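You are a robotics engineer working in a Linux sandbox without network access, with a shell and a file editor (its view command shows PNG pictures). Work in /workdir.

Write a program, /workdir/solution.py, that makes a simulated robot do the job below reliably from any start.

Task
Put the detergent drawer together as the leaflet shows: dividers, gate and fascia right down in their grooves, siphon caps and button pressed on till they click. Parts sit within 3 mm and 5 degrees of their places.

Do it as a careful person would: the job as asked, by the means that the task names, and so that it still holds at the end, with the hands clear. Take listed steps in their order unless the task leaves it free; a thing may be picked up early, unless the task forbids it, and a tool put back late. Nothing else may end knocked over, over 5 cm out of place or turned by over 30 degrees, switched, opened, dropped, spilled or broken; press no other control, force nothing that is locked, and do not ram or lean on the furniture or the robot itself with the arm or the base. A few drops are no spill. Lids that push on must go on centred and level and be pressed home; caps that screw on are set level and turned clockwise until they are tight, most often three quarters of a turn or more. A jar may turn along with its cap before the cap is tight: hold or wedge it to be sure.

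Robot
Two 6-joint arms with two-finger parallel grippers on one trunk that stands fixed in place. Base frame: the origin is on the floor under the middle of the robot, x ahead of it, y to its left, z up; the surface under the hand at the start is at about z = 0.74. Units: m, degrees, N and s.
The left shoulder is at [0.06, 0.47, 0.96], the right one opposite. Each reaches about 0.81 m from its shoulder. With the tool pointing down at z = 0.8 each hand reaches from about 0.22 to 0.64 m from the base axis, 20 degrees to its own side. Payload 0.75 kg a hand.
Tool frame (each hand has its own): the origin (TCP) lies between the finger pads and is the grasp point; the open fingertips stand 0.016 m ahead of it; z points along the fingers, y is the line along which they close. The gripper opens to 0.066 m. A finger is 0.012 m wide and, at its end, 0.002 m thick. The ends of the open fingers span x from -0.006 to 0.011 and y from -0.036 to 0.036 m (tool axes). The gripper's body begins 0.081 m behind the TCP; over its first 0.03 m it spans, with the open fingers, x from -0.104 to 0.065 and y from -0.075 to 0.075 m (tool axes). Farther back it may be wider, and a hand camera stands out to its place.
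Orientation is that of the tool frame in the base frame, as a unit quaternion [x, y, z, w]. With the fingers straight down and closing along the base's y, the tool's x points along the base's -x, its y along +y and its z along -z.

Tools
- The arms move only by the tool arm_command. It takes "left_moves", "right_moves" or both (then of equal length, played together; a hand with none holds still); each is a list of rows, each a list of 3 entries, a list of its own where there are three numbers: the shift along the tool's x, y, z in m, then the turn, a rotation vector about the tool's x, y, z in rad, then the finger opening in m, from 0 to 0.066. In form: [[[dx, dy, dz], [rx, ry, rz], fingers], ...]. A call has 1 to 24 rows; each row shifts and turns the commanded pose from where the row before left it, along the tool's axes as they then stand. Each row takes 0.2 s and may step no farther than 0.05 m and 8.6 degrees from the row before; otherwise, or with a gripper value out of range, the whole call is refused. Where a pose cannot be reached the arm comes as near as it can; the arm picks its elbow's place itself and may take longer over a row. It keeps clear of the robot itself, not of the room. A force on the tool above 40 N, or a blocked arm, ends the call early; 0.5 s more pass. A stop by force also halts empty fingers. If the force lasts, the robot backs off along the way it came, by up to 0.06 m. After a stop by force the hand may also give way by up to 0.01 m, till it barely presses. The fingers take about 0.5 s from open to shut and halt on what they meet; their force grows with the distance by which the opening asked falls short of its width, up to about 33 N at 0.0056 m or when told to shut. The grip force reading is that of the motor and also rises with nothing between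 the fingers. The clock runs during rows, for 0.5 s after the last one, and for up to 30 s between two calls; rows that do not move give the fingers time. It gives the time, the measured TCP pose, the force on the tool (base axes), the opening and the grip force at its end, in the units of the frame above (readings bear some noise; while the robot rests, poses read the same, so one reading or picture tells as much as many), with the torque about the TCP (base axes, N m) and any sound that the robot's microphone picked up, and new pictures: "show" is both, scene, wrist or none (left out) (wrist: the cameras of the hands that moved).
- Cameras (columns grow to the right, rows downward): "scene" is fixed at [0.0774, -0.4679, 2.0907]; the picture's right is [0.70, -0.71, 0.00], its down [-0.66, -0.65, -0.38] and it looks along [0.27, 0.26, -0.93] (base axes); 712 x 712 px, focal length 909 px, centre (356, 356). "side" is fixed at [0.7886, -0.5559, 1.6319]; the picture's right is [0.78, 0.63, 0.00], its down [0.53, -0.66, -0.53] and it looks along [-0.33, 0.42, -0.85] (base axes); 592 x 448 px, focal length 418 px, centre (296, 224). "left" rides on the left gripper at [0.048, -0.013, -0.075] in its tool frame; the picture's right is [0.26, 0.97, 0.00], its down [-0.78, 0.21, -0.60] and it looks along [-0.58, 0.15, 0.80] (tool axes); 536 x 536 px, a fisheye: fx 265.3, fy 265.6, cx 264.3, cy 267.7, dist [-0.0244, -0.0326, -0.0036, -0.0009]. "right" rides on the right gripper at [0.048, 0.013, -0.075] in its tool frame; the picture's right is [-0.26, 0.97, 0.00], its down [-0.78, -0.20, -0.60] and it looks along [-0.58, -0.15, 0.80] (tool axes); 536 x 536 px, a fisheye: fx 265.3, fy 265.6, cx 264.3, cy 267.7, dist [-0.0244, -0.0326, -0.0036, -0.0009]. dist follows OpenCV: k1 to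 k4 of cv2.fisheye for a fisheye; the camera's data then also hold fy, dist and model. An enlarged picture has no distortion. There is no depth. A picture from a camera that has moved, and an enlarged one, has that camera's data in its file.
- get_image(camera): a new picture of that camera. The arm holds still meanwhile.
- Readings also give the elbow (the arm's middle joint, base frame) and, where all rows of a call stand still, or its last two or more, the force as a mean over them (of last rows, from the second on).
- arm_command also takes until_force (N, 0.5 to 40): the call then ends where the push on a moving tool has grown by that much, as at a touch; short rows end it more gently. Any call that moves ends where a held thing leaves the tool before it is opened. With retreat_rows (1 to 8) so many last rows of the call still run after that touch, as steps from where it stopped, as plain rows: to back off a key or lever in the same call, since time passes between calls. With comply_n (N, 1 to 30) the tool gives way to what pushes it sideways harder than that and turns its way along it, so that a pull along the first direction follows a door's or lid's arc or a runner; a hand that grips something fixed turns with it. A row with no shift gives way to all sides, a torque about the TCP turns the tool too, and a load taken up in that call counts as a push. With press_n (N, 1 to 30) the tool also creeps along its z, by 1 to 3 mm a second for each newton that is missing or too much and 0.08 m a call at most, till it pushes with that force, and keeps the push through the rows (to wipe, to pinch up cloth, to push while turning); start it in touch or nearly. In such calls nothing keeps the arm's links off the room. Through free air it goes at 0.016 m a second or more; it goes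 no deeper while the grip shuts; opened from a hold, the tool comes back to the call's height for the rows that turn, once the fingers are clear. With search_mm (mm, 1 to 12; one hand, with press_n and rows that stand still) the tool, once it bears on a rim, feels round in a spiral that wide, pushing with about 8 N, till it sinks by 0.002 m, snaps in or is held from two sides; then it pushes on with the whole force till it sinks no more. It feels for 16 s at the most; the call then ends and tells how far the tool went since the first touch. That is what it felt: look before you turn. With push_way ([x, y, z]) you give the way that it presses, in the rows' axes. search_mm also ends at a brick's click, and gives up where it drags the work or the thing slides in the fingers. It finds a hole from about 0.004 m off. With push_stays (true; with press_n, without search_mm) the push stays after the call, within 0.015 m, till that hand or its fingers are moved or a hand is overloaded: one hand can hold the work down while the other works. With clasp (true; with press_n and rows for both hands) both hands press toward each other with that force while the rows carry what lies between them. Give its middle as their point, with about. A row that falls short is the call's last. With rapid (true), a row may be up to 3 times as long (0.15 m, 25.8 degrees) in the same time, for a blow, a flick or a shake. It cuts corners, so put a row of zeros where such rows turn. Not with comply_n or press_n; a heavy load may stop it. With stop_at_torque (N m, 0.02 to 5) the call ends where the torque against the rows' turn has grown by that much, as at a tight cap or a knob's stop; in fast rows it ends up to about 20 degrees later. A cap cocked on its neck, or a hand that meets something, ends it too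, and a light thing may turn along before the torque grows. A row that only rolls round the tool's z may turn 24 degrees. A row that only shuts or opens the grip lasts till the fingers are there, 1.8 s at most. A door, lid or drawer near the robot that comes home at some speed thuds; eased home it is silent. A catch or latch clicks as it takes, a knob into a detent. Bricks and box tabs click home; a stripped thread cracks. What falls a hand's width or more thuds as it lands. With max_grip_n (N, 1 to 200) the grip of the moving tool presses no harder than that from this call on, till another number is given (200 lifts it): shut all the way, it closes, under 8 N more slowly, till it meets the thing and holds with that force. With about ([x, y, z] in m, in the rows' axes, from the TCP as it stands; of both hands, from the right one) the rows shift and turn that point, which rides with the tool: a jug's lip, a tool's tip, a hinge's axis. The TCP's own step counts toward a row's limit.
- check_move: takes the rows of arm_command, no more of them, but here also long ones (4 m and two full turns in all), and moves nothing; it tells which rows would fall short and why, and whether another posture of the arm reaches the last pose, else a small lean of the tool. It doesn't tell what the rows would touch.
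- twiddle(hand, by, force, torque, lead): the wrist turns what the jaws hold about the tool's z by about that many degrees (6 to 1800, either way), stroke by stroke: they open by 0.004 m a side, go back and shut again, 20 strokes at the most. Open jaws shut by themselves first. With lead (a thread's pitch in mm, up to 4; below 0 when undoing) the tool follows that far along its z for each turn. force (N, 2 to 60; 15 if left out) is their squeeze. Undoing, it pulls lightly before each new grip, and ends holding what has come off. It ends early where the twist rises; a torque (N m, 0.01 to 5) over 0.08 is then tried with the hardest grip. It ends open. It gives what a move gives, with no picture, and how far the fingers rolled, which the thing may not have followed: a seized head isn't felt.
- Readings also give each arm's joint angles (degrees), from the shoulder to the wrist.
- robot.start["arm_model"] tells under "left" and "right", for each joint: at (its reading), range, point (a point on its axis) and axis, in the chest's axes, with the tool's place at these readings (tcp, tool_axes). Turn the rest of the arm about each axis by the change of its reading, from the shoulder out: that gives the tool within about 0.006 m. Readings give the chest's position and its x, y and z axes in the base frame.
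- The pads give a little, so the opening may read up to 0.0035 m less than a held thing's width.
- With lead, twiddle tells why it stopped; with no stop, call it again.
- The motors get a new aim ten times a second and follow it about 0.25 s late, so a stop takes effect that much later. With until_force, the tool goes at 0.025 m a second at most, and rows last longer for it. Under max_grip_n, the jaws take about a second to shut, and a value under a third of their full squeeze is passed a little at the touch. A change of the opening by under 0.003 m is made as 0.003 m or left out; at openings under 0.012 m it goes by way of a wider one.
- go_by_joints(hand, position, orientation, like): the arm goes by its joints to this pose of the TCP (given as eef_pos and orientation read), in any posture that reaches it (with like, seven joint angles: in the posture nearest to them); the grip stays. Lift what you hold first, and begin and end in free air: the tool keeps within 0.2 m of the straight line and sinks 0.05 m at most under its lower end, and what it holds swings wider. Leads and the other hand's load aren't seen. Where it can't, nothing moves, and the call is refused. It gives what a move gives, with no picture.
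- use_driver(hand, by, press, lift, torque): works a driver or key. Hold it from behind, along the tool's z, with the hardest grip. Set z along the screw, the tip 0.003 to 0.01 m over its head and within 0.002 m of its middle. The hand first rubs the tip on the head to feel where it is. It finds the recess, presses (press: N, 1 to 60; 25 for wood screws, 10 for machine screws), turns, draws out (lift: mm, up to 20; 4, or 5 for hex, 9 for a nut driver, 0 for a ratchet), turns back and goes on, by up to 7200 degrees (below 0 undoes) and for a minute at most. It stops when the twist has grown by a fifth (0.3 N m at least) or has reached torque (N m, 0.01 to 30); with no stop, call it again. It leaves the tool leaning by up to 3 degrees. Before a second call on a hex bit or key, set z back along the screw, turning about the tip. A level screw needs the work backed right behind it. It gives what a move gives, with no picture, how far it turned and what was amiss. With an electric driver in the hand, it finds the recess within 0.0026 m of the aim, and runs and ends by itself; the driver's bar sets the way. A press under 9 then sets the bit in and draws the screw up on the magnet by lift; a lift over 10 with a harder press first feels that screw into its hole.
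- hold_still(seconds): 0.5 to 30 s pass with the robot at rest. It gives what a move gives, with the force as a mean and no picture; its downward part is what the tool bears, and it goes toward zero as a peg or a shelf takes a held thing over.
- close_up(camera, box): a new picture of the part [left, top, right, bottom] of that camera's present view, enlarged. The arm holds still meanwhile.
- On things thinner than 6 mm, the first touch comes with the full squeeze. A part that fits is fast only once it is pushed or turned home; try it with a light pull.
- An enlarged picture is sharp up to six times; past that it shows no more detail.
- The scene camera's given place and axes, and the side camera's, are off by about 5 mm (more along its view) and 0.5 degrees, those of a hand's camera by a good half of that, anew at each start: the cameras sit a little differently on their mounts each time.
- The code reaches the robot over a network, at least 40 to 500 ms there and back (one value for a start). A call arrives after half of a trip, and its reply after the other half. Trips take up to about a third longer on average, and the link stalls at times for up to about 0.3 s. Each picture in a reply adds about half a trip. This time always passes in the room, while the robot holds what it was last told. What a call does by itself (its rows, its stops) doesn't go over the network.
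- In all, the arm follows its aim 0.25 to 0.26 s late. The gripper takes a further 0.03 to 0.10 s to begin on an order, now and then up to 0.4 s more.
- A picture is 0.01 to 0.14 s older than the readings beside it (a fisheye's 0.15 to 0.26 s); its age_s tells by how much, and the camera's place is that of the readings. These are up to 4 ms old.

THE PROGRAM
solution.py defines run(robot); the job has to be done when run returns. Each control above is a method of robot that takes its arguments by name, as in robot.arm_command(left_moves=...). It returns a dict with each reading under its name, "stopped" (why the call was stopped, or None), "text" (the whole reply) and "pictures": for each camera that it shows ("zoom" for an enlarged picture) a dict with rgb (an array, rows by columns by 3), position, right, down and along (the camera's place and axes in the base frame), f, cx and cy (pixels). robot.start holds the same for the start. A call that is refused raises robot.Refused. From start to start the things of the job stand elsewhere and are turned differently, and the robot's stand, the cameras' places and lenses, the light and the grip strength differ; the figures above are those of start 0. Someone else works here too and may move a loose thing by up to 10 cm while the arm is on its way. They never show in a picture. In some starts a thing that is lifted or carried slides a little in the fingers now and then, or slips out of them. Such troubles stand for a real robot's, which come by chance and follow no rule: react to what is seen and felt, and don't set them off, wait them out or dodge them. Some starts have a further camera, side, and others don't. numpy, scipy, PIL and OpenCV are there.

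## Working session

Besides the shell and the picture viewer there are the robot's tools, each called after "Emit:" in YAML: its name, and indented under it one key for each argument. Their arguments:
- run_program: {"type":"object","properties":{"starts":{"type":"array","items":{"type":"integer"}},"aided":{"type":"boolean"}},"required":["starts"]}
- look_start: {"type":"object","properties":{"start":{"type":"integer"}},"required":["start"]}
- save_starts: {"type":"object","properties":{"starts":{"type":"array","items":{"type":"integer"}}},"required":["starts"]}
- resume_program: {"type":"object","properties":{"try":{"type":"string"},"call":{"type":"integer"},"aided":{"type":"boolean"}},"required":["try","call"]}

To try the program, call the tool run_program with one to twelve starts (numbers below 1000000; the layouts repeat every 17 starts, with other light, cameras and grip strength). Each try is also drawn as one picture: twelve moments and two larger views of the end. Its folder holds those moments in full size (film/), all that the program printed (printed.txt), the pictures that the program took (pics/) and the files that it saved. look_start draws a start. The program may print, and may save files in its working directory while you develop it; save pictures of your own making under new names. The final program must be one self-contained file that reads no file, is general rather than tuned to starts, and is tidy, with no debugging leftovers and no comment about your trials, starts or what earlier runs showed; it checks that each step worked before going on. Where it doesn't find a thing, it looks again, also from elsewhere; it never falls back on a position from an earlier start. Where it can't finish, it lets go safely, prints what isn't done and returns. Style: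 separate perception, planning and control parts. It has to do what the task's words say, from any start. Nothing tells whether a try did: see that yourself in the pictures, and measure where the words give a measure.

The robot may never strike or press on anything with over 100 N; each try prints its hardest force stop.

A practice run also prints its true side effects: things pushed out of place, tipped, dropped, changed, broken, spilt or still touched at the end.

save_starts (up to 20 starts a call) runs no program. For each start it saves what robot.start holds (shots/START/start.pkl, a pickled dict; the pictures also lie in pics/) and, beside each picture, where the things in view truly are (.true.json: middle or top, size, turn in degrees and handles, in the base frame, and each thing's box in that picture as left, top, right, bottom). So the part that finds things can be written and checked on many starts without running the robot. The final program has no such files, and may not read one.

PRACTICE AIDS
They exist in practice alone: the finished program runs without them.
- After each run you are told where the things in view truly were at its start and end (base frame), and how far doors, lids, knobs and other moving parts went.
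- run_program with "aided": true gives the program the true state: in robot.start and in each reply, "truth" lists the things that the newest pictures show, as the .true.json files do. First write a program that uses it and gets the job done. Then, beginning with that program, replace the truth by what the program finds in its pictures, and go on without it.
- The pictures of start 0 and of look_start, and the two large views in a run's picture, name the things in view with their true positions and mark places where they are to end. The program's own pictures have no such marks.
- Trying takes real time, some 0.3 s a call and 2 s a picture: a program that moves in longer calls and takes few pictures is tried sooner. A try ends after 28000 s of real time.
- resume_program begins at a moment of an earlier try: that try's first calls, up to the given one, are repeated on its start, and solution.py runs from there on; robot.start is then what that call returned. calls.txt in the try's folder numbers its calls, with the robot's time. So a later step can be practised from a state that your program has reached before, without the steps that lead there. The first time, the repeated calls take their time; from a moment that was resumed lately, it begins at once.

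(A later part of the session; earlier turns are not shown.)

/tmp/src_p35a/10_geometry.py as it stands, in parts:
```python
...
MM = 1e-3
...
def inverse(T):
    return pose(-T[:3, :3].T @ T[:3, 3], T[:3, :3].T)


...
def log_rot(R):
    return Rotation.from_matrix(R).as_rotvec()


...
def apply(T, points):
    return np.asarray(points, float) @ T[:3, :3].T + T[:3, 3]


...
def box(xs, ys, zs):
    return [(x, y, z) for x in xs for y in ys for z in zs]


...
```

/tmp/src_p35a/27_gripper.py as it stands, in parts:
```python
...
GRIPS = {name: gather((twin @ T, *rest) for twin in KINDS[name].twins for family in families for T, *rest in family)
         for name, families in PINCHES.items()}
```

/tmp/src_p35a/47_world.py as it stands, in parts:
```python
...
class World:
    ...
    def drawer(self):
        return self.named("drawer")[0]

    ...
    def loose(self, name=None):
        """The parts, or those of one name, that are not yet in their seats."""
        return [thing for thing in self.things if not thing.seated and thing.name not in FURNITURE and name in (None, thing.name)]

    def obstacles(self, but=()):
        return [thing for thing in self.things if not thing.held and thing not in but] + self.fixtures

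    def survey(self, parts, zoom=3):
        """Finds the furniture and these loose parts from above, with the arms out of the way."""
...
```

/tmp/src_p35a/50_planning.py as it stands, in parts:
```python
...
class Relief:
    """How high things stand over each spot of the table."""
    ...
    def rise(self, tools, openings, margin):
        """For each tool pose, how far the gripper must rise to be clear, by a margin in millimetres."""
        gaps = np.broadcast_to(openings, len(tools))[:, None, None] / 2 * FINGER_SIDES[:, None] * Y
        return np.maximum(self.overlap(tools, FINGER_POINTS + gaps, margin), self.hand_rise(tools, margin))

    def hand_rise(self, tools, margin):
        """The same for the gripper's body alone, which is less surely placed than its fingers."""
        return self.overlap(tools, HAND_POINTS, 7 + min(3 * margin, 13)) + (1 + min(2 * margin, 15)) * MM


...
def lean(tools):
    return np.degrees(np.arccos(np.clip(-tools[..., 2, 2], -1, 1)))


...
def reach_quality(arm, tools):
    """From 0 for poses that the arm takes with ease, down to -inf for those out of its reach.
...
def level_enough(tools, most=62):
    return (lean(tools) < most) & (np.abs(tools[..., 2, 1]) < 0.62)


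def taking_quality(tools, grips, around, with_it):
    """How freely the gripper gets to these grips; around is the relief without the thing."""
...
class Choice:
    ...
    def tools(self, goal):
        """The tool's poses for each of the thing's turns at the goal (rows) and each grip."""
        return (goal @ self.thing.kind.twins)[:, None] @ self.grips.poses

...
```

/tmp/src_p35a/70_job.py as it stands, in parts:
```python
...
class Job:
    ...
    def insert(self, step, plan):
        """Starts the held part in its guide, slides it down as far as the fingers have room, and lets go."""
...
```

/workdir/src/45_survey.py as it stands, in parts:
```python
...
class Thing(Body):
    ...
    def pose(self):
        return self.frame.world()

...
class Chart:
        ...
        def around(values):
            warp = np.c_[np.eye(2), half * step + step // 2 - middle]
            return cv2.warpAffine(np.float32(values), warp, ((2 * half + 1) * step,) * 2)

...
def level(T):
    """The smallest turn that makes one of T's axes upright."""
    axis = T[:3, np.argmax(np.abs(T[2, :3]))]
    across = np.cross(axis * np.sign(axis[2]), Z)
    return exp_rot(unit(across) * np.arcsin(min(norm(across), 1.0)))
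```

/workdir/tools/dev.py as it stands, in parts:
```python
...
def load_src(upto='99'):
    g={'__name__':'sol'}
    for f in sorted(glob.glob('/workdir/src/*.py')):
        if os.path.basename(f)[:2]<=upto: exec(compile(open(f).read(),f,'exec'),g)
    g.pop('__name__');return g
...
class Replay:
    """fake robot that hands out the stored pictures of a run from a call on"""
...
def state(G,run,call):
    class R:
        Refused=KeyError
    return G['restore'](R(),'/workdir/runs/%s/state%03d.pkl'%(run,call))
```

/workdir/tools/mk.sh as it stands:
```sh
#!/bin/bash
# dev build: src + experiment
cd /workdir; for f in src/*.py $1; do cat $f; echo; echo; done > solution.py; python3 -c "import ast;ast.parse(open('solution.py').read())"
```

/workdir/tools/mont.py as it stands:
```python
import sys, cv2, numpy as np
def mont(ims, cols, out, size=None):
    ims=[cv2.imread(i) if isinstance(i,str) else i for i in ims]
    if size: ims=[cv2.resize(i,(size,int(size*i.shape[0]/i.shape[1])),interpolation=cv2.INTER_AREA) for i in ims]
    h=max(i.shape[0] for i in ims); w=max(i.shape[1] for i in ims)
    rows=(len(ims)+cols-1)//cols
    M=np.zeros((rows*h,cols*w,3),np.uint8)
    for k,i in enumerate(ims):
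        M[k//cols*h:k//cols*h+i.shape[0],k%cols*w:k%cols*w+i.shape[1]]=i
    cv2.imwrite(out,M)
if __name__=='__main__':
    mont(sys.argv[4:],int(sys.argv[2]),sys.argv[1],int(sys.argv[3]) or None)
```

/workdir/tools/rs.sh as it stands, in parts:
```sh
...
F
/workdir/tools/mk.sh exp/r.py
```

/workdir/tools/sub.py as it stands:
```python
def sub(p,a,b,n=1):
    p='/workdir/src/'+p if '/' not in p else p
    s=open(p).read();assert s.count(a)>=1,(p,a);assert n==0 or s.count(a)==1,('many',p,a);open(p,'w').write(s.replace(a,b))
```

View /workdir/view/a.png

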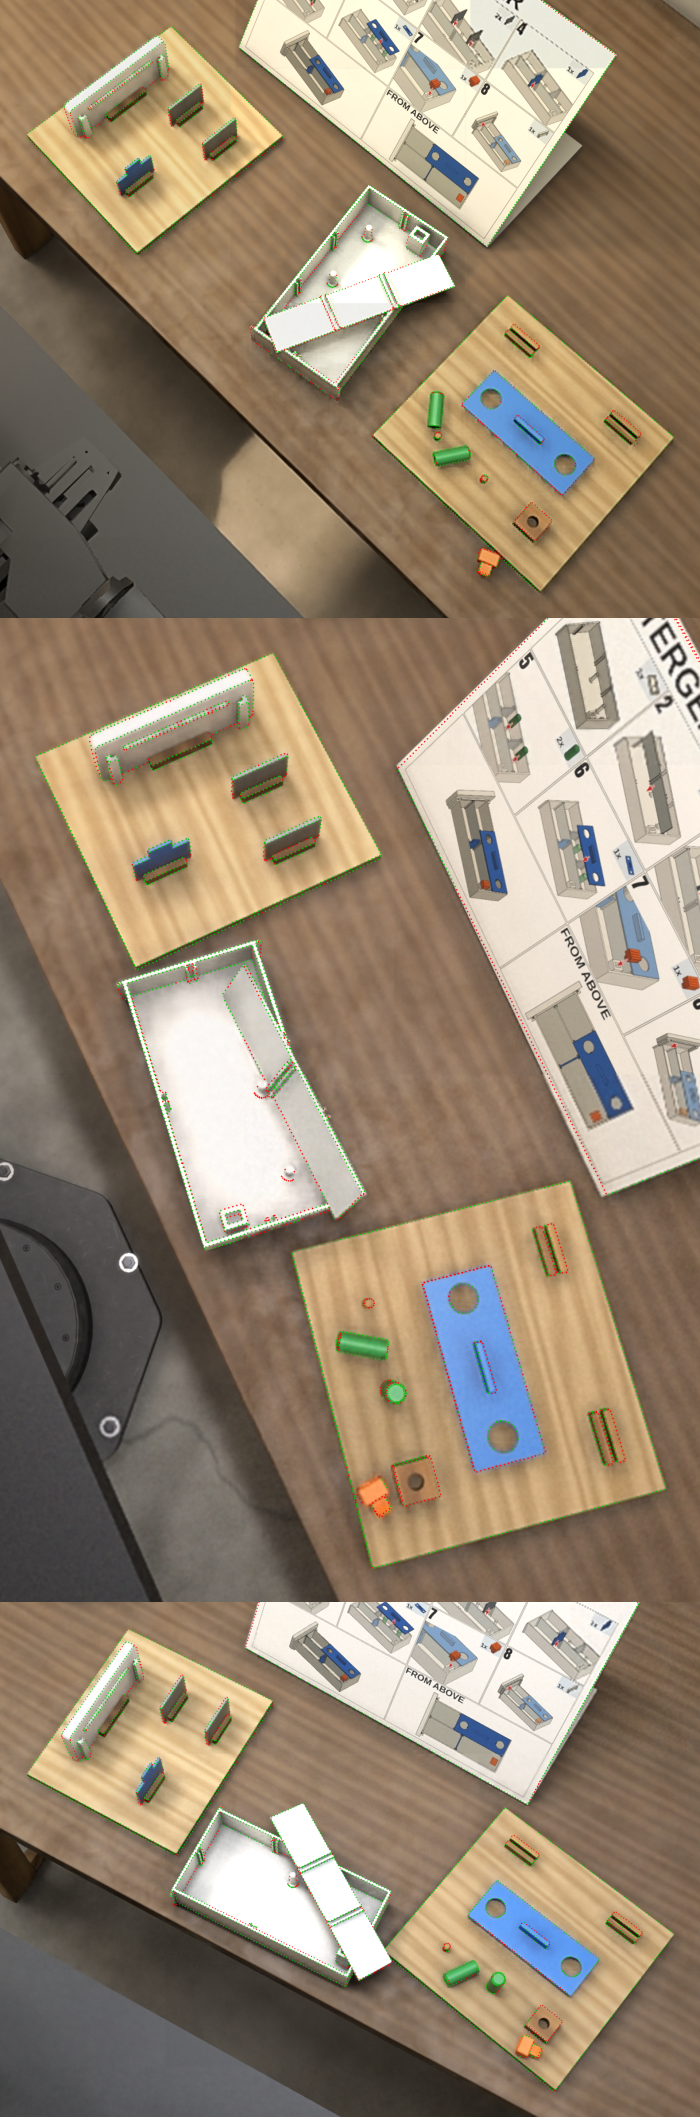

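```bash
cd /workdir && export OMP_NUM_THREADS=1 OPENBLAS_NUM_THREADS=1 && (python3 exp/drop1.py 046_start0:100 046_start10:1392 > /tmp/a.txt 2>&1 &  python3 exp/drop1.py 049_start129:54 049_start128:473 > /tmp/b.txt 2>&1; wait); cut -c1-220 /tmp/a.txt /tmp/b.txt
```

```text
046_start0:100 survey 25
   long divider mid [ 0.47 -0.19  0.79] up [-0.02  1.    0.01] yaw -7 score 0.48
   set down long divider right -4.9 lean 52.0 38.0 [ 0.45 -0.02  0.74] [0. 0. 1.]
   seat long divider right -2.3 lean 8.0 7.0 [ 0.49 -0.17  0.74] [0. 0. 1.]
046_start10:1392 survey 34
   long divider mid [0.43 0.   0.78] up [ 0.22 -0.53  0.82] yaw -10 score 0.58
  FAIL there is no way to get the long divider to its place
049_start129:54 survey 25
   long divider mid [ 0.41 -0.03  0.8 ] up [0.02 1.   0.03] yaw 4 score 0.73
   set down long divider right -4.6 lean 43.0 45.0 [ 0.45 -0.45  0.74] [0. 0. 1.]
   seat long divider right -1.2 lean 15.0 15.0 [0.38 0.02 0.74] [-0.  0.  1.]
049_start128:473 survey 9
   fascia mid [0.42 0.35 0.78] up [-0.  0.  1.] yaw -118 score 0.66
   seat fascia left -1.5 lean 22.0 22.0 [0.36 0.08 0.74] [-0.  0.  1.]
```

```bash
cd /workdir && cat src/50_planning.py
```

```text
# ======================================================================================
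# Planning
# ======================================================================================

class Relief:
    """How high things stand over each spot of the table."""

    LOW, SHAPE = np.array([-0.1, -0.9]), (1100, 1700)

    def __init__(self, bodies):
        self.bodies, self.height = bodies, np.full(self.SHAPE, TABLE, np.float32)
        for body in bodies:
            for solid in body.solids:
                self._add(solid, body.frame.world())
        self._grown = {}

    def _add(self, solid, T):
        corners = (apply(T, solid.corners)[:, :2] - self.LOW) / MM
        low = np.clip(np.floor(corners.min(0)), 0, self.SHAPE).astype(int)
        high = np.clip(np.ceil(corners.max(0)) + 1, 0, self.SHAPE).astype(int)
        spots = np.moveaxis(np.mgrid[low[0]:high[0], low[1]:high[1]], 0, -1) * MM + self.LOW
        normals = solid.normals @ T[:3, :3].T
        room = solid.offsets + normals @ T[:3, 3] - spots @ normals[:, :2].T
        slope = np.where(np.abs(normals[:, 2]) < 1e-6, 1e-6, normals[:, 2])
        top, bottom = (room / slope)[..., slope > 0].min(-1), (room / slope)[..., slope < 0].max(-1)
        patch = self.height[low[0]:high[0], low[1]:high[1]]
        patch[:] = np.where(top >= bottom, np.maximum(patch, top), patch)

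    def under(self, points, margin):
        """The greatest height within so many millimetres of each point."""
        if margin not in self._grown:
            disc = cv2.getStructuringElement(cv2.MORPH_ELLIPSE, (2 * margin + 1,) * 2)
            self._grown[margin] = cv2.dilate(self.height, disc)
        cells = np.clip(np.rint((points[..., :2] - self.LOW) / MM).astype(int), 0, np.array(self.SHAPE) - 1)
        return self._grown[margin][cells[..., 0], cells[..., 1]]

    def overlap(self, poses, points, margin):
        """For each pose, how far these points of it must rise to be clear."""
        placed = points @ np.swapaxes(poses[:, :3, :3], 1, 2) + poses[:, None, :3, 3]
        return (self.under(placed, margin) - placed[..., 2]).max(1)

    def rise(self, tools, openings, margin):
        """For each tool pose, how far the gripper must rise to be clear, by a margin in millimetres."""
        gaps = np.broadcast_to(openings, len(tools))[:, None, None] / 2 * FINGER_SIDES[:, None] * Y
        return np.maximum(self.overlap(tools, FINGER_POINTS + gaps, margin), self.hand_rise(tools, margin))

    def hand_rise(self, tools, margin):
        """The same for the gripper's body alone, which is less surely placed than its fingers."""
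        return self.overlap(tools, HAND_POINTS, 7 + min(3 * margin, 13)) + (1 + min(2 * margin, 15)) * MM


MARGINS = (1, 2, 4)
LEAST_SLACK = 4.5
ROOM_TO_LEAVE = 0.010


def lean(tools):
    return np.degrees(np.arccos(np.clip(-tools[..., 2, 2], -1, 1)))


def trunk_clearance(arm, tools):
    """How far the hand stays from the bar in front of the trunk and from its arm's own foot."""
    x, y, z = np.moveaxis(tools[:, :3, :3] @ HAND_CORNERS.T + tools[:, :3, 3:], 1, 0)
    radius = np.hypot(x - arm.kinematics.shoulder[0], y - arm.kinematics.shoulder[1])
    bar = np.minimum(np.maximum(x - 0.185, z - 0.85), np.maximum(x - 0.13, z - 0.92))
    return np.minimum(bar, np.maximum(radius - 0.11, z - 0.95)).min(1)


def reach_quality(arm, tools):
    """From 0 for poses that the arm takes with ease, down to -inf for those out of its reach.

    Poses at which something has gone wrong before count as harder.
    """
    poses = tools.reshape(-1, 4, 4)
    quality = np.full(len(poses), -np.inf)
    slack = arm.kinematics.slack(arm.calibration.rough_joints_for(poses))
    rows = np.flatnonzero(slack > LEAST_SLACK)
    poses = poses[rows]
    clearance = trunk_clearance(arm, poses)
    poses[:, 2, 3] += 0.05
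    slack = np.minimum(slack[rows], arm.kinematics.slack(arm.calibration.rough_joints_for(poses)))
    strain = 3 * ((1 - ramp(slack, 8, 22)) ** 2 + 1 - ramp(slack, LEAST_SLACK, 8) + (1 - ramp(clearance, 0, 0.03)) ** 2)
    for snag in arm.snags:
        alike = (poses[:, :3, :3] * snag[:3, :3]).sum((1, 2)) > 1 + 2 * np.cos(np.radians(12))
        strain += 1.5 * (alike & (norm(poses[:, :3, 3] - snag[:3, 3], axis=1) < 0.05))
    quality[rows] = np.where((slack > LEAST_SLACK) & (clearance > 0), -strain, -np.inf)
    return quality.reshape(tools.shape[:-2]) - (lean(tools) / 50) ** 2


def level_enough(tools, most=62):
    return (lean(tools) < most) & (np.abs(tools[..., 2, 1]) < 0.62)


def taking_quality(tools, grips, around, with_it):
    """How freely the gripper gets to these grips; around is the relief without the thing."""
    quality = np.full(len(tools), -np.inf)
    rows = np.flatnonzero(level_enough(tools))
    for margin in MARGINS:
        if len(rows):
            wide = grips.widths[rows] + grips.rooms[rows]
            rise = np.maximum(with_it.rise(tools[rows], wide, margin), around.rise(tools[rows], grips.widths[rows], margin))
            rows = rows[rise < 0.0007]
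            quality[rows] = -2.0 / margin
    return quality - grips.penalties - 4 * np.abs(tools[:, 2, 1])


def leaving_quality(tools, widths, around, limit, most_lean=62):
    """How freely the gripper can let go at these poses or at most limit above them, and how far above."""
    quality, height = np.full(len(tools), -np.inf), np.zeros(len(tools))
    rows = np.flatnonzero(level_enough(tools, most_lean))
    for margin in MARGINS:
        if len(rows):
            rise = np.max([around.rise(tools[rows], widths[rows] + room, margin) for room in (0, ROOM_TO_LEAVE)], 0)
            rows, rise = rows[rise < limit], np.maximum(rise[rise < limit], 0)
            value = -2.0 / margin - 1.5 * rise / limit
            better = value > quality[rows]
            quality[rows[better]], height[rows[better]] = value[better], rise[better]
    return quality, height


def sight_quality(arm, name, grips):
    """How well the hand's camera sees the foot of a thing held so.

    The fascia hides its channels from the front, and the button its stem from above.
    """
    kind = KINDS[name]
    foot = kind.corners[kind.corners[:, 2] < kind.corners[:, 2].min() + 0.007]
    points = (foot - grips.poses[:, None, :3, 3]) @ grips.poses[:, :3, :3]
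    eye, axis = arm.camera.nominal[:3, 3], arm.camera.nominal[:3, 2]
    rays = unit(points - eye)
    ahead = np.cross(rays, FINGERTIP + 0.005 * X - eye)[..., 1] < 0
    angle = np.where(ahead, np.degrees(np.arccos(rays @ axis)), 90).min(1)
    seen_from = placed(grips.poses, eye[None])[:, 0]
    hidden = {"fascia": 6 * (seen_from[:, 0] < -0.006), "button": 1.5 * ramp(unit(seen_from)[:, 2], 0.8, 0.92)}
    return np.where(grips.seats, -4 * ramp(angle, 35, 60) - hidden.get(name, 0), -np.inf)


class Choice:
    """The grips with which an arm can take a thing, or the one with which it holds it."""

    def __init__(self, arm, thing, grips, quality):
        self.arm, self.thing, self.grips, self.quality = arm, thing, grips, quality

    def tools(self, goal):
        """The tool's poses for each of the thing's turns at the goal (rows) and each grip."""
        return (goal @ self.thing.kind.twins)[:, None] @ self.grips.poses

    def leaving(self, goal, relief, limit):
        tools = self.tools(goal)
        widths = np.tile(self.grips.widths, len(tools))
        found = leaving_quality(tools.reshape(-1, 4, 4), widths, relief, limit, 78 if self.thing.held else 62)
        return [values.reshape(tools.shape[:2]) for values in found]


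def choices_for(arms, things, bodies):
    """All ways to come by one of these things; one that is in a hand already leaves no other."""
    for arm in arms:
        if arm.holds in things:
            grip = gather([(inverse(arm.holds.frame.T), arm.width + 0.001, 0.0, 0.0, arm.holds.may_seat)])
            return [Choice(arm, arm.holds, grip, np.zeros(1))]
    found, with_it = [], Relief(bodies)
    for thing in things:
        grips = GRIPS[thing.name]
        tools = thing.pose() @ grips.poses
        free = taking_quality(tools, grips, Relief([body for body in bodies if body is not thing]), with_it)
        for arm in arms:
            quality = (free + reach_quality(arm, tools)).reshape(thing.kind.turns, -1)
            usable = np.flatnonzero(quality.max(0) > -np.inf)
            rows = quality.argmax(0)[usable] * quality.shape[1] + usable
            if len(rows) and (not arm.holds or arm.holds.name == thing.name):
                found.append(Choice(arm, thing, grips[rows], quality.ravel()[rows]))
    return found


class Plan:
    """Which arm takes a thing with which grip, and where the thing is to go."""

    def __init__(self, quality, choice, index, goal):
        self.quality, self.arm, self.thing, self.goal = quality, choice.arm, choice.thing, goal
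        self.grip, self.width, self.room, _, self.seats = choice.grips[index].columns


def plan_move(choices, goal, relief, limit, by_sight=True):
    """The best way to bring one of the things to a pose, or to let it go at most limit above; or None."""
    best = None
    for choice in choices:
        quality = choice.quality + choice.leaving(goal, relief, limit)[0] + reach_quality(choice.arm, choice.tools(goal))
        if by_sight:
            quality += sight_quality(choice.arm, choice.thing.name, choice.grips)
        twin, index = np.unravel_index(quality.argmax(), quality.shape)
        if quality.max() > (best.quality if best else -np.inf):
            best = Plan(quality.max(), choice, index, goal @ choice.thing.kind.twins[twin])
    return best


def pressing_tools(arm, tops, yaws):
    """Poses that put the shut fingertips on these points, leaning away from the shoulder, and their quality."""
    outward = unit((tops - arm.kinematics.shoulder) * (1, 1, 0))
    tilts = np.radians([0, 6, 12, 18, 25, 35])
    leans = Rotation.from_rotvec((np.cross(outward, Z)[:, None] * tilts[:, None]).reshape(-1, 3)).as_matrix()
    turns = (leans[:, None] @ np.array([rot(Z, yaw) @ DOWN for yaw in yaws])).reshape(len(tops), -1, 3, 3)
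    tools = np.tile(np.eye(4), turns.shape[:2] + (1, 1))
    tools[..., :3, :3], tools[..., :3, 3] = turns, tops[:, None] - turns @ FINGERTIP
    return tools, reach_quality(arm, tools) - (lean(tools) / 12) ** 2


def plan_press(arms, thing, relief):
    """The arm and the tool's pose that best press on a thing's top; on a plate the fingertips lie across it."""
    best, top = (-np.inf, None, None), apply(thing.pose(), thing.kind.top)
    across = thing.pose()[:3, 1] * (thing.name not in ("cap", "button"))
    for arm in arms:
        tools, quality = (a[0] for a in pressing_tools(arm, top[None] + 0.003 * Z, ALL_ROUND))
        quality -= 300 * np.maximum(relief.rise(tools, 0, 3), 0) + np.abs(tools[:, 2, 1])
        quality -= 0.1 * np.abs(arm.kinematics.solve(tools) - arm.q).sum(1)
        quality += 2 * np.abs(tools[:, :3, 0] @ across)
        if quality.max() > best[0]:
            best = quality.max(), arm, tools[quality.argmax()]
    if not best[1]:
        raise Trouble("the %s is out of reach" % thing.name)
    return best[1:]


def plan_way(arm, goal, relief):
    """Joint postures that take the tool, and what it holds, up, across and down to a pose."""
    def postures(a, b):
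        count = int(np.abs((b - a) / np.radians([6, 5, 6, 7, 7, 7.5])).max()) + 1
        return [a + (b - a) * (k + 1) / count for k in range(count)]

    def upright(a, b):
        count = int(abs(b[2, 3] - a[2, 3]) / 0.02) + 1
        return [arm.calibration.joints_for(between(a, b, (k + 1) / count)) for k in range(count)]

    start, best = arm.tool(), (-np.inf, None)
    lowest = min(start[2, 3], goal[2, 3])
    for height in np.arange(lowest, max(TABLE + 0.3, lowest + 0.01), 0.02):
        first, last = (shifted(T, Z * max(height - T[2, 3], 0)) for T in (start, goal))
        across = postures(arm.calibration.joints_for(first), arm.calibration.joints_for(last))
        tools = np.array([first] + [arm.calibration.true_pose(q) for q in across])
        tools = np.array([between(a, b, share) for a, b in zip(tools, tools[1:]) for share in (0, 0.5)] + [last])
        rise = relief.rise(tools, arm.opening, 14)
        if arm.holds:
            rise = np.maximum(rise, relief.overlap(tools @ arm.holds.frame.T, arm.holds.kind.skin, 14))
        way = upright(start, first) * int(height > start[2, 3]) + across + upright(last, goal) * int(height > goal[2, 3])
        best = max(best, (-rise.max() - 10 * (not arm.can_follow(way)), way), key=lambda offer: offer[0])
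        if best[0] > 0.025:
            break
    return best[1]
```

```bash
cd /workdir && cat src/27_gripper.py; cat src/60_arm.py
```

```text
# ======================================================================================
# The gripper, and the ways it can hold things (millimetres)
# ======================================================================================

WIDEST = 0.066
FINGERTIP = np.array([2.8, 0, 16]) * MM
PADS = np.array([2.8, 0, 9]) * MM
DOWN = np.diag([-1.0, 1.0, -1.0])


def finger_corners(side, half_gap, grown=0.0):
    tip = box((-2.2 - grown, 7.9 + grown), (-grown, 1.65 + grown), (16 + grown,))
    root = box((-22.9 - grown, 20.2 + grown), (5.7 - grown, 27.5 + grown), (-44,))
    return [(x, side * (half_gap + y), z) for x, y, z in tip + root]


def finger_shapes(width):
    """What the fingers hide from the hand's camera."""
    half_gap = max(width / 2 / MM, 0.5) - 0.5
    roots = [box((-25, 25), (side * (half_gap + 5.5), side * (half_gap + 45)), (-65, -42)) for side in (-1, 1)]
    return solids("robot", *(finger_corners(side, half_gap, 0.7) for side in (-1, 1)), *roots)


def hand_shapes(width):
    """What a hand hides from the other one's camera."""
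    fingers = [finger_corners(side, width / 2 / MM, 1.0) for side in (-1, 1)]
    return solids("robot", *fingers, *(corners for corners, _ in HAND_BOXES))


def lattice(corners, counts):
    """Points on the skin of a warped box, whose corners come in the order that box() gives."""
    shares = np.stack(np.meshgrid(*(np.linspace(0, 1, n) for n in counts), indexing="ij"), -1).reshape(-1, 3)
    shares = shares[((shares == 0) | (shares == 1)).any(1)]
    weights = [np.where(corner, shares, 1 - shares).prod(1) for corner in itertools.product((0, 1), repeat=3)]
    return np.transpose(weights) @ np.array(corners) * MM


FINGER_POINTS = np.vstack([lattice(finger_corners(side, 0), (19, 5, 2)) for side in (-1, 1)])
FINGER_SIDES = np.repeat([-1.0, 1.0], len(FINGER_POINTS) // 2)
HAND_BOXES = [(box((-30, 30), (-62, 62), (-70, -44)), (6, 11, 2)),
              (box((-35, 45), (-75, 75), (-95, -70)), (7, 13, 2)),
              (box((45, 66), (-28, 28), (-90, -62)), (3, 6, 3)),
              (box((-104, -35), (-24, 24), (-135, -88)), (7, 5, 4)),
              (box((-40, 40), (-40, 40), (-240, -95)), (4, 4, 7))]
HAND_POINTS = np.vstack([lattice(corners, counts) for corners, counts in HAND_BOXES])
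HAND_CORNERS = np.array(box((-30, 30), (-62, 0, 62), (-44,)) + box((-35, 45), (-75, 75), (-70,))
                        + box((66, -104), (-26, 26), (-75, -135)) + box((-40, 40), (-40, 40), (-160, -240))
                        + box((3,), (-25, 25), (16, -14))) * MM


def tool_turns(closing, approach, tilts):
    for tilt, y in itertools.product(tilts, (closing, -closing)):
        z = rot(closing, tilt) @ approach
        yield np.c_[np.cross(y, z), y, z]


def pinches(point, closing, width, inset=8, tilts=np.arange(-45, 46, 7.5), room=13, penalty=0.0):
    """Grips from above whose pads meet at a point, so far in from the fingertips, leaning about the closing line."""
    return [(pose(np.array(point) * MM - R @ (FINGERTIP - Z * inset * MM), R), width * MM, room * MM, penalty, True)
            for R in tool_turns(closing, -Z, tilts)]


def nips(point, closing, width, face, room=13, penalty=1.5, seats=True):
    """Shallow grips on a thing that lies with this face up: the fingertips go no deeper than the point."""
    grips = []
    for R in tool_turns(closing, -face, (0, -30, 30, -37.5, 37.5, -45, 45, -52.5, 52.5)):
        corner = FINGERTIP - 0.005 * X * np.sign(np.round(R[:, 0] @ face, 3))
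        grips.append((pose(np.array(point) * MM - R @ corner, R), width * MM, room * MM, penalty, seats))
    return grips


def round_pinches(height, closing, width, inset):
    """Grips from any side on a small thing, and less liked ones for tight spots."""
    tilts = np.arange(-90, 91, 7.5)
    return (pinches((0, 0, height), closing, width, inset, tilts)
            + pinches((0, 0, height), closing, width, inset - 2, tilts, room=7, penalty=1.2))


END_FOR_END = pose((0, 0, 0.04), rot(Y, 180))
ALL_ROUND, BY_15, STEEP = np.arange(-180, 180, 7.5), np.arange(-45, 46, 15), np.arange(30, 61, 5)
PINCHES = {
    "drawer": [pinches((x, 56.5 * s, 38), Y, 3, tilts=BY_15) for x in (-75, 14, 75) for s in (-1, 1)]
              + [pinches((113.5 * s, y, 38), X, 3, tilts=BY_15) for y in (-28, 28) for s in (-1, 1)],
    "long divider": [pinches((x, 0, 35), Y, 3, 9, penalty=0.5 * (x != 14)) for x in (14, -56, 58)]
                    + [nips((x, 1.9 * s, 32), X, 8.6, s * Y, seats=False) for x, s in GROOVES],
    "short divider": [pinches((0, 0, 35), Y, 3, 9), pinches((14, 0, 37), Y, 3, 9, STEEP, penalty=1.5),
                      nips((0, -1.3, 33), X, 53, Y, room=11)],
    "gate": [pinches((0, 0, 42), Y, 3, 9), pinches((4, 0, 45), Y, 3, 9, STEEP, penalty=1.5),
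             nips((0, -1.3, 46), X, 22, Y), nips((0, -1.3, 31), X, 53, Y, 11, 2)],
    "cap": [round_pinches(29, Y, 16, 5), pinches((0, 0, 14), Y, 16, 3, (-90, 90), 7, 2),
            pinches((0, 0, 34), Y, 16, 3, np.arange(-90, 91, 15), 7, 2), nips((-5, 0, 20), Z, 40, X, 9, 3, False),
            [(END_FOR_END @ T, width, room, 3, False) for T, width, room, *_ in pinches((0, 0, 29), Y, 16, 5, BY_15)]],
    "cover": [pinches((0, 0, 16), Y, 5.6, 4.5), pinches((0, 0, 17), Y, 5.6, 3.5, penalty=0.3)],
    "button": [round_pinches(20, Y, 22, 4.5), round_pinches(20, X, 16, 4.5),
               nips((2, 0, 19), Y, 22, X, 8, 2), nips((0, 2, 19), X, 16, Y, 8, 2),
               nips((-4, 0, 13.2), Z, 26.5, X, 9, 3, False), nips((0, -5, 13.2), Z, 26.5, Y, 9, 3, False),
               nips((-3, 0, 2.5), Y, 12, X, 9, 3, False), nips((0, -3, 2.5), X, 8, Y, 9, 3, False)],
    "fascia": [pinches((-6, 0, 62), X, 12, 7)]
              + [nips((-5, 58.5 * s, 22), Y, 33, -X, seats=False) for s in (-1, 1)]
              + [nips((1, 62.7 * s, 30), Y, 8.6, X, seats=False) for s in (-1, 1)],
}


class Grips:
    """Tool poses in a thing's frame, the widths they hold, how much wider the fingers come to them,
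    how little they are liked, and whether the thing can be put into the drawer with them."""

    def __init__(self, *columns):
        self.columns = columns
        self.poses, self.widths, self.rooms, self.penalties, self.seats = columns

    def __getitem__(self, rows):
        return Grips(*(column[rows] for column in self.columns))

    def __len__(self):
        return len(self.widths)


def gather(grips):
    return Grips(*(np.array(column) for column in zip(*grips)))


GRIPS = {name: gather((twin @ T, *rest) for twin in KINDS[name].twins for family in families for T, *rest in family)
         for name, families in PINCHES.items()}
# ======================================================================================
# Control: one arm
# ======================================================================================

class Arm:
    """Moves one tool to true poses, through its calibration and against its joints' friction."""

    def __init__(self, robot, side):
        self.robot, self.side = robot, side
        start, model = robot.start, robot.start["arm_model"][side]
        self.kinematics = Kinematics(model, np.array(start["chest position"]))
        reading = pose(start[side + "_eef_pos"], Rotation.from_matrix(np.transpose(model["tool_axes"])).as_matrix())
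        self.q = self.kinematics.solve(reading)
        self.calibration = Calibration(self.kinematics, self.q)
        self.frame = Frame(reading)
        self.camera = HandCamera(robot, side, self.frame, reading)
        self.command, self.anchored, self.reply = reading, False, start
        self.opening = self.width = min(start[side + "_width"], WIDEST)
        self.holds, self.held_width, self.heard_click, self.trim = None, 0.0, False, np.zeros(6)
        inward = rot(Z, -92 if side == "left" else 92)
        self.rest = pose(self.kinematics.shoulder + inward @ (0.25, 0, 0.11), inward @ DOWN)
        self.bound_for, self.snags, self.partner, self.ways = self.rest, [], None, np.zeros(6)

    def tool(self):
        return self.frame.T

    def view(self, points):
        view = self.camera.view(points, self.width)
        view.blockers.append(Body(hand_shapes(self.partner.width), self.partner.frame))
        return view

    def loosen(self):
        """Lets fits move the tool as far as the calibration is in doubt; tells that covariance."""
        doubt = self.calibration.uncertainty()
        self.frame.expected, self.frame.information = self.tool().copy(), np.linalg.inv(doubt)
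        return doubt

    def force(self):
        return np.array(self.reply.get(self.side + "_mean force", self.reply[self.side + "_wrist_force"]))

    def take_reading(self, reading):
        self.q = self.kinematics.solve(reading)
        self.calibration.move_to(self.q)
        self.frame.T = self.calibration.true_pose(self.q)

    def reading_for(self, T):
        return self.kinematics.forward(self.calibration.joints_for(T))

    def _read(self, reply):
        self.reply, self.width = reply, reply[self.side + "_width"]
        self.heard_click |= any(line.startswith("heard") and ("snap" in line or "click" in line)
                                for line in reply["text"].splitlines())
        if "heard" in reply["text"]: note("SOUND", [l for l in reply["text"].splitlines() if "heard" in l])  #DEV
        R = Rotation.from_quat(reply[self.side + "_orientation"]).as_matrix()
        self.take_reading(pose(reply[self.side + "_eef_pos"], R))

    def _call(self, rows, **options):
        """Plays rows, and raises Trouble unless they ran to their end."""
        self._read(self.robot.arm_command(**{self.side + "_moves": rows}, **options))
        if self.reply["stopped"] or "out of reach" in self.reply["text"]:
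            note("STOPPED", self.side, self.reply["stopped"], self.force(), [l for l in self.reply["text"].splitlines() if "reach" in l])  #DEV
            self.command, self.anchored = self.kinematics.forward(self.q), False
            raise Trouble("the %s arm was stopped: %s" % (self.side, self.reply["stopped"] or "out of reach"))

    def has(self, width):
        """Whether the shut fingers hold something about that wide."""
        return max(0.0007, width - 0.0045) < self.width < width + 0.003

    def send(self, commands, **options):
        """Takes the commanded pose through these poses, one a row as far as their steps allow."""
        rows, ends = [], [self.command]
        for goal in commands:
            start = ends[-1]
            distance, angle = gap(start, goal)
            count = int(max(distance / 0.048, angle / 8.3)) + 1
            for k in range(count):
                end = between(start, goal, (k + 1) / count)
                step = np.round(difference(ends[-1], end), 4)
                rows.append([step[:3].tolist(), step[3:].tolist(), self.opening])
                ends.append(nudged(ends[-1], step))
        for first in range(0, len(rows), 24):
            self.command = ends[min(first + 24, len(rows))]
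            self._call(rows[first:first + 24], **options)

    def grip(self, opening):
        self.opening = float(np.clip(opening, 0, WIDEST))
        self.send([self.command] * 2)

    def softness(self, q):
        """For each joint: how far it sags from its command, and how far friction makes it trail."""
        T, points, _ = self.kinematics.links(q)
        lever = norm((0.6 * points[3] + 0.4 * T[:3, 3] - points[0])[:2])
        return (np.radians([0, 2.5 * lever - 0.2, 0.5, 0, 0.05, 0]),
                np.radians([0.12, 1.3 * lever + 0.08, 0.4, 0.15, 0.15, 0.05]))

    def anchor(self):
        """Gives the arm its present pose as an absolute command, from which rows can be counted."""
        T = self.kinematics.forward(self.q - self.softness(self.q)[0])
        self._read(self.robot.go_by_joints(hand=self.side, position=T[:3, 3].tolist(),
                                           orientation=Rotation.from_matrix(T[:3, :3]).as_quat().tolist(),
                                           like=self.reply[self.side + "_joint angles"]))
        self.command, self.anchored = T, True

    def can_follow(self, path):
        return self.kinematics.slack(np.array(path), 9).min() >= min(1.5, self.kinematics.slack(self.q, 9) - 1)

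    def follow(self, path, ease=True, exact=True):
        """Goes through joint postures, one a row, and then eases the strain on the joints."""
        end, path = self.kinematics.forward(path[-1]), self.kinematics.drawn_in(path)
        if exact and (np.array(gap(end, self.kinematics.forward(path[-1]))) > (0.001, 0.5)).any():
            raise Trouble("the %s arm does not reach so far" % self.side)
        ways = np.clip(np.diff(np.vstack([self.q, path]), axis=0) * len(path) / np.radians(0.06), -1, 1)
        strained = [(self.q, 0.7 * ways[0]), *zip(path, ways)]
        if ease:
            strained += [strained[-1]] * 2 + [(path[-1], 0)]
        commands, self.ways = [], strained[-1][1]
        for q, way in strained:
            sag, drag = self.softness(q)
            commands.append(self.kinematics.forward(q - sag + way * drag))
        self.send(commands)

    def line(self, goal, speed=0.06, exact=True):
        """Takes the tool along a straight line, at about this speed."""
        start = self.tool()
        distance, angle = gap(start, goal)
        count = int(max(distance, np.radians(angle) * 0.25) / (0.2 * speed)) + 1
        path = [self.calibration.joints_for(between(start, goal, (k + 1) / count)) for k in range(count)]
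        self.follow(path, exact=exact)

    def lift(self, height, speed=0.06):
        """Raises the tool, as nearly straight up as the arm can."""
        self.line(shifted(self.tool(), height * Z), speed, exact=False)

    def aim(self, goal, way, point, gain, back=0.012):
        """Backs off, comes onto the goal along a way, and trims the next try by the miss of a point of the tool."""
        target = turned(shifted(goal, self.trim[:3]), exp_rot(self.trim[3:]), apply(goal, point) + self.trim[:3])
        distances = np.r_[back, np.linspace(back, 0, int(back / 0.003) + 1)]
        self.follow([self.calibration.joints_for(shifted(target, -d * way)) for d in distances], ease=False)
        miss = np.r_[apply(goal, point) - apply(self.tool(), point), log_rot(goal[:3, :3] @ self.tool()[:3, :3].T)]
        note("  aim", miss / MM_DEG, self.force())  #DEV
        self.trim = np.clip(self.trim + gain * miss, -6 * MM_DEG * (1, 1, 1, 0.3, 0.3, 0.3), 6 * MM_DEG * (1, 1, 1, 0.3, 0.3, 0.3))
        return miss[:3]

    def as_read(self, shift):
        return self.reading_for(shifted(self.tool(), shift))[:3, 3] - self.reading_for(self.tool())[:3, 3]

    def advance(self, shift, speed=0.01):
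        """Goes on by a shift, leaving the strain as it is in all joints that need not turn back."""
        turn = self.calibration.joints_for(shifted(self.tool(), shift)) - self.calibration.joints_for(self.tool())
        change = np.where(np.abs(turn) > np.radians(0.06), np.sign(turn) - self.ways, 0)
        start = nudged(self.command, self.kinematics.jacobian(self.q) @ (0.8 * change * self.softness(self.q)[1]))
        shift, self.ways = self.as_read(shift), self.ways + change
        count = int(norm(shift) / (0.2 * speed)) + 1
        self.send([shifted(start, shift * (k + 1) / count) for k in range(count)])

    def press(self, force, seconds):
        """Pushes straight down with this force."""
        way = self.as_read(-0.01 * Z)
        self.anchored = False
        self.send([self.command] * int(seconds / 0.2), press_n=force,
                  push_way=unit(way @ self.command[:3, :3]).tolist())
```

```bash
cd /workdir && export OMP_NUM_THREADS=1 OPENBLAS_NUM_THREADS=1 && cat > /tmp/t1.py <<'EOF'
import sys,time;sys.path.insert(0,'tools')
from dev import *
G=load_src();globals().update(G)
run,call='046_start10',1392
J,ex=state(G,run,call);w=J.world
for arm in J.arms:
    if arm.holds: arm.holds.grip=None;arm.holds=None
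    arm.snags=[]
R=Replay('runs/'+run,call);w.camera.robot=R
w.survey([s.name for s in J.steps])
t=w.loose('long divider')[0];print(np.round(inverse(w.drawer.pose())@t.pose(),3))
print((apply(inverse(w.drawer.pose())@t.pose(),box((-.1115,.1115),(0,),(0,.044)))*1000).round())
grips=GRIPS[t.name];tools=t.pose()@grips.poses;bodies=w.obstacles();with_it=Relief(bodies);around=Relief([b for b in bodies if b is not t])
le=level_enough(tools)
wide=grips.widths+grips.rooms
a=with_it.rise(tools,wide,1);b=around.rise(tools,grips.widths,1);h=with_it.hand_rise(tools,1)
for k in np.flatnonzero(le): print(k,(grips.poses[k][:3,3]*1000).round(),lean(tools[k]).round(),(a[k]*1000).round(1),(b[k]*1000).round(1),(h[k]*1000).round(1),[reach_quality(arm,tools[k][None])[0].round(1) for arm in J.arms])
EOF
python3 /tmp/t1.py 2>&1 | cut -c1-160 | awk 'NR<12 || NR%3==0'
```

```text
[[ 0.97  0.01 -0.25  0.02]
 [ 0.12  0.85  0.52  0.04]
 [ 0.22 -0.53  0.82  0.03]
 [ 0.    0.    0.    1.  ]]
[[ -89.   22.    2.]
 [-100.   45.   38.]
 [ 127.   50.   51.]
 [ 116.   72.   87.]]
2 [12.  0. 42.] 59.0 21.7 8.8 8.8 [np.float64(-inf), np.float64(-inf)]
3 [ 8.  0. 39.] 59.0 28.5 28.5 28.5 [np.float64(-inf), np.float64(-inf)]
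4 [13.  0. 42.] 53.0 21.8 -0.7 -7.5 [np.float64(-inf), np.float64(-inf)]
5 [ 8.  0. 40.] 53.0 21.8 6.4 6.4 [np.float64(-inf), np.float64(-inf)]
8 [15.  0. 42.] 43.0 22.2 -0.9 -30.7 [np.float64(-inf), np.float64(-inf)]
11 [10.  0. 42.] 38.0 21.9 -1.1 -35.6 [np.float64(-inf), np.float64(-inf)]
14 [18.  0. 42.] 33.0 21.9 -1.0 -35.6 [np.float64(-inf), np.float64(-inf)]
17 [13.  0. 42.] 32.0 22.3 -2.7 -30.7 [np.float64(-inf), np.float64(-inf)]
20 [20.  0. 40.] 35.0 21.9 -0.9 -13.3 [np.float64(-inf), np.float64(-inf)]
23 [16.  0. 42.] 39.0 22.6 -1.2 1.2 [np.float64(-inf), np.float64(-inf)]
28 [-58.   0.  42.] 59.0 22.1 12.6 6.9 [np.float64(-3.8), np.float64(-inf)]
31 [-62.   0.  40.] 53.0 22.1 12.7 4.0 [np.float64(-3.9), np.float64(-inf)]
34 [-55.   0.  42.] 43.0 22.2 10.2 -17.5 [np.float64(-inf), np.float64(-inf)]
37 [-60.   0.  42.] 38.0 21.9 9.8 -20.9 [np.float64(-inf), np.float64(-inf)]
40 [-52.   0.  42.] 33.0 21.8 8.4 -35.8 [np.float64(-inf), np.float64(-inf)]
43 [-57.   0.  42.] 32.0 21.9 8.5 -31.0 [np.float64(-inf), np.float64(-inf)]
46 [-50.   0.  40.] 35.0 22.2 9.5 -13.3 [np.float64(-inf), np.float64(-inf)]
49 [-54.   0.  42.] 39.0 21.9 9.9 1.1 [np.float64(-inf), np.float64(-inf)]
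54 [56.  0. 42.] 59.0 22.0 -6.7 0.9 [np.float64(-inf), np.float64(-inf)]
57 [52.  0. 40.] 53.0 22.1 -9.5 -9.6 [np.float64(-inf), np.float64(-inf)]
60 [59.  0. 42.] 43.0 22.2 -9.1 -30.8 [np.float64(-inf), np.float64(-inf)]
63 [54.  0. 42.] 38.0 21.8 -9.2 -35.7 [np.float64(-inf), np.float64(-inf)]
66 [62.  0. 42.] 33.0 22.0 -9.8 -35.6 [np.float64(-inf), np.float64(-inf)]
69 [57.  0. 42.] 32.0 21.8 -10.3 -30.8 [np.float64(-inf), np.float64(-inf)]
72 [64.  0. 40.] 35.0 22.1 -9.4 -13.4 [np.float64(-inf), np.float64(-inf)]
75 [60.  0. 42.] 39.0 22.1 -9.2 -8.8 [np.float64(-inf), np.float64(-3.5)]
114 [-10. -18.  29.] 58.0 1.6 1.4 1.4 [np.float64(-1.3), np.float64(-4.9)]
117 [-10. -17.  38.] 30.0 1.3 -25.6 -31.7 [np.float64(-0.5), np.float64(-inf)]
124 [-10. -19.  38.] 17.0 1.3 -38.3 -45.5 [np.float64(-0.1), np.float64(-inf)]
129 [-10. -13.  43.] 13.0 1.3 -19.1 -44.8 [np.float64(-0.1), np.float64(-inf)]
```

```bash
cd /workdir && cat > /tmp/p37.py <<'EOF'
import sys;sys.path.insert(0,'/workdir/tools')
from sub import sub
sub('50_planning.py','''def taking_quality(tools, grips, around, with_it):
    """How freely the gripper gets to these grips; around is the relief without the thing."""''','''def taking_quality(tools, grips, around, with_it, slope=0.0):
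    """How freely the gripper gets to these grips on a thing with that slope; around is the relief without it."""''')
sub('50_planning.py','''            rise = np.maximum(with_it.rise(tools[rows], wide, margin), around.rise(tools[rows], grips.widths[rows], margin))
''','''            rise = with_it.rise(tools[rows], wide, margin) - slope * (margin + 1) * MM
            rise = np.maximum(rise, around.rise(tools[rows], grips.widths[rows], margin))
''')
sub('50_planning.py','''        free = taking_quality(tools, grips, Relief([body for body in bodies if body is not thing]), with_it)
''','''        around, slope = Relief([body for body in bodies if body is not thing]), norm(log_rot(level(thing.pose())))
        free = taking_quality(tools, grips, around, with_it, slope)
''')
EOF
python3 /tmp/p37.py && export OMP_NUM_THREADS=1 OPENBLAS_NUM_THREADS=1 && python3 exp/drop1.py 046_start10:1392 2>&1 | cut -c1-200; tools/rs.sh 049_start129 54 'for a in J.arms: a.__dict__.setdefault("ways",np.zeros(6))'
```

```text
046_start10:1392 survey 35
   long divider mid [0.43 0.   0.78] up [ 0.22 -0.53  0.82] yaw -10 score 0.58
   set down long divider left -5.5 lean 13.0 38.0 [0.45 0.48 0.74] [0. 0. 1.]
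   seat long divider left -1.1 lean 8.0 7.0 [0.39 0.02 0.74] [-0. -0.  1.]
```

Emit:
resume_program:
  try: "runs/049_start129"
  call: 54

```text
start 129: the program ran to its end; ended at 1014 s after 436 calls; force stops 0; side effects: none; picture: runs/050_start129/film.png
truly, at the start (base frame, m): detergent drawer middle [0.51, 0.023, 0.764], turned -89.0 degrees; long divider middle [0.557, -0.276, 0.771], turned -102.0 degrees; short divider middle [0.539, 0.27, 0.771], turned -90.0 degrees; short divider middle [0.539, 0.205, 0.771], turned -90.0 degrees; liquid gate middle [0.429, 0.238, 0.776], turned -90.0 degrees; softener cover middle [0.478, -0.259, 0.759], turned -102.0 degrees; drawer fascia middle [0.49, 0.338, 0.784], turned -90.0 degrees; siphon cap middle [0.399, -0.202, 0.757], turned 140.0 degrees; siphon cap middle [0.404, -0.243, 0.769], turned -102.0 degrees; release button middle [0.357, -0.31, 0.757], turned -87.0 degrees; divider board middle [0.489, 0.275, 0.75], turned -90.0 degrees; siphon board middle [0.473, -0.258, 0.751], turned -102.0 degrees; drawer leaflet middle [0.744, 0.02, 0.873], turned -94.0 degrees; yellow t-shirt middle [0.725, 0.514, 0.775], its own corners (two of the hem, then the upper outer ends) [[0.73, 0.594, 0.742], [0.748, 0.518, 0.741], [0.627, 0.497, 0.741], [0.798, 0.574, 0.743]], the middle of its top edge [0.672, 0.422, 0.742], 17% lying open
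truly, at the end (base frame, m): detergent drawer middle [0.392, 0.011, 0.764], turned -90.0 degrees; long divider middle [0.392, 0.011, 0.766], turned -90.0 degrees; short divider middle [0.42, 0.047, 0.766], turned 90.0 degrees; short divider middle [0.42, -0.027, 0.766], turned -90.0 degrees; liquid gate middle [0.364, 0.021, 0.771], turned -90.0 degrees; softener cover middle [0.42, -0.027, 0.792], turned -90.0 degrees; drawer fascia middle [0.392, 0.129, 0.775], turned -90.0 degrees; siphon cap middle [0.42, -0.064, 0.766], turned -100.0 degrees; siphon cap middle [0.42, 0.01, 0.766], turned 51.0 degrees; release button middle [0.364, -0.088, 0.785], turned -90.0 degrees
The drawer is put together.
```

```bash
cd /workdir && cp -r src /tmp/src_p37 && tools/mk.sh exp/e40.py && cat tools/n.sh
```

```text
#!/bin/bash
# n.sh RUN FROM TO : condensed notes
awk -v a=${2:-0} -v b=${3:-99999} '{c=substr($1,2)+0; if($1 ~ /^\[[0-9]/){k=(c>=a&&c<=b)} if(k)print}' /workdir/runs/$1/notes.txt | grep -v "${X:-  aim\|find\| look \|in hand\|checkpoint [^t]\|mount\|cap end\|survey}" | sed 's/np.float64//g; s/  */ /g; s/\([0-9]\.[0-9][0-9][0-9]\)[0-9]*/\1/g' | cut -c1-${W:-170}
```

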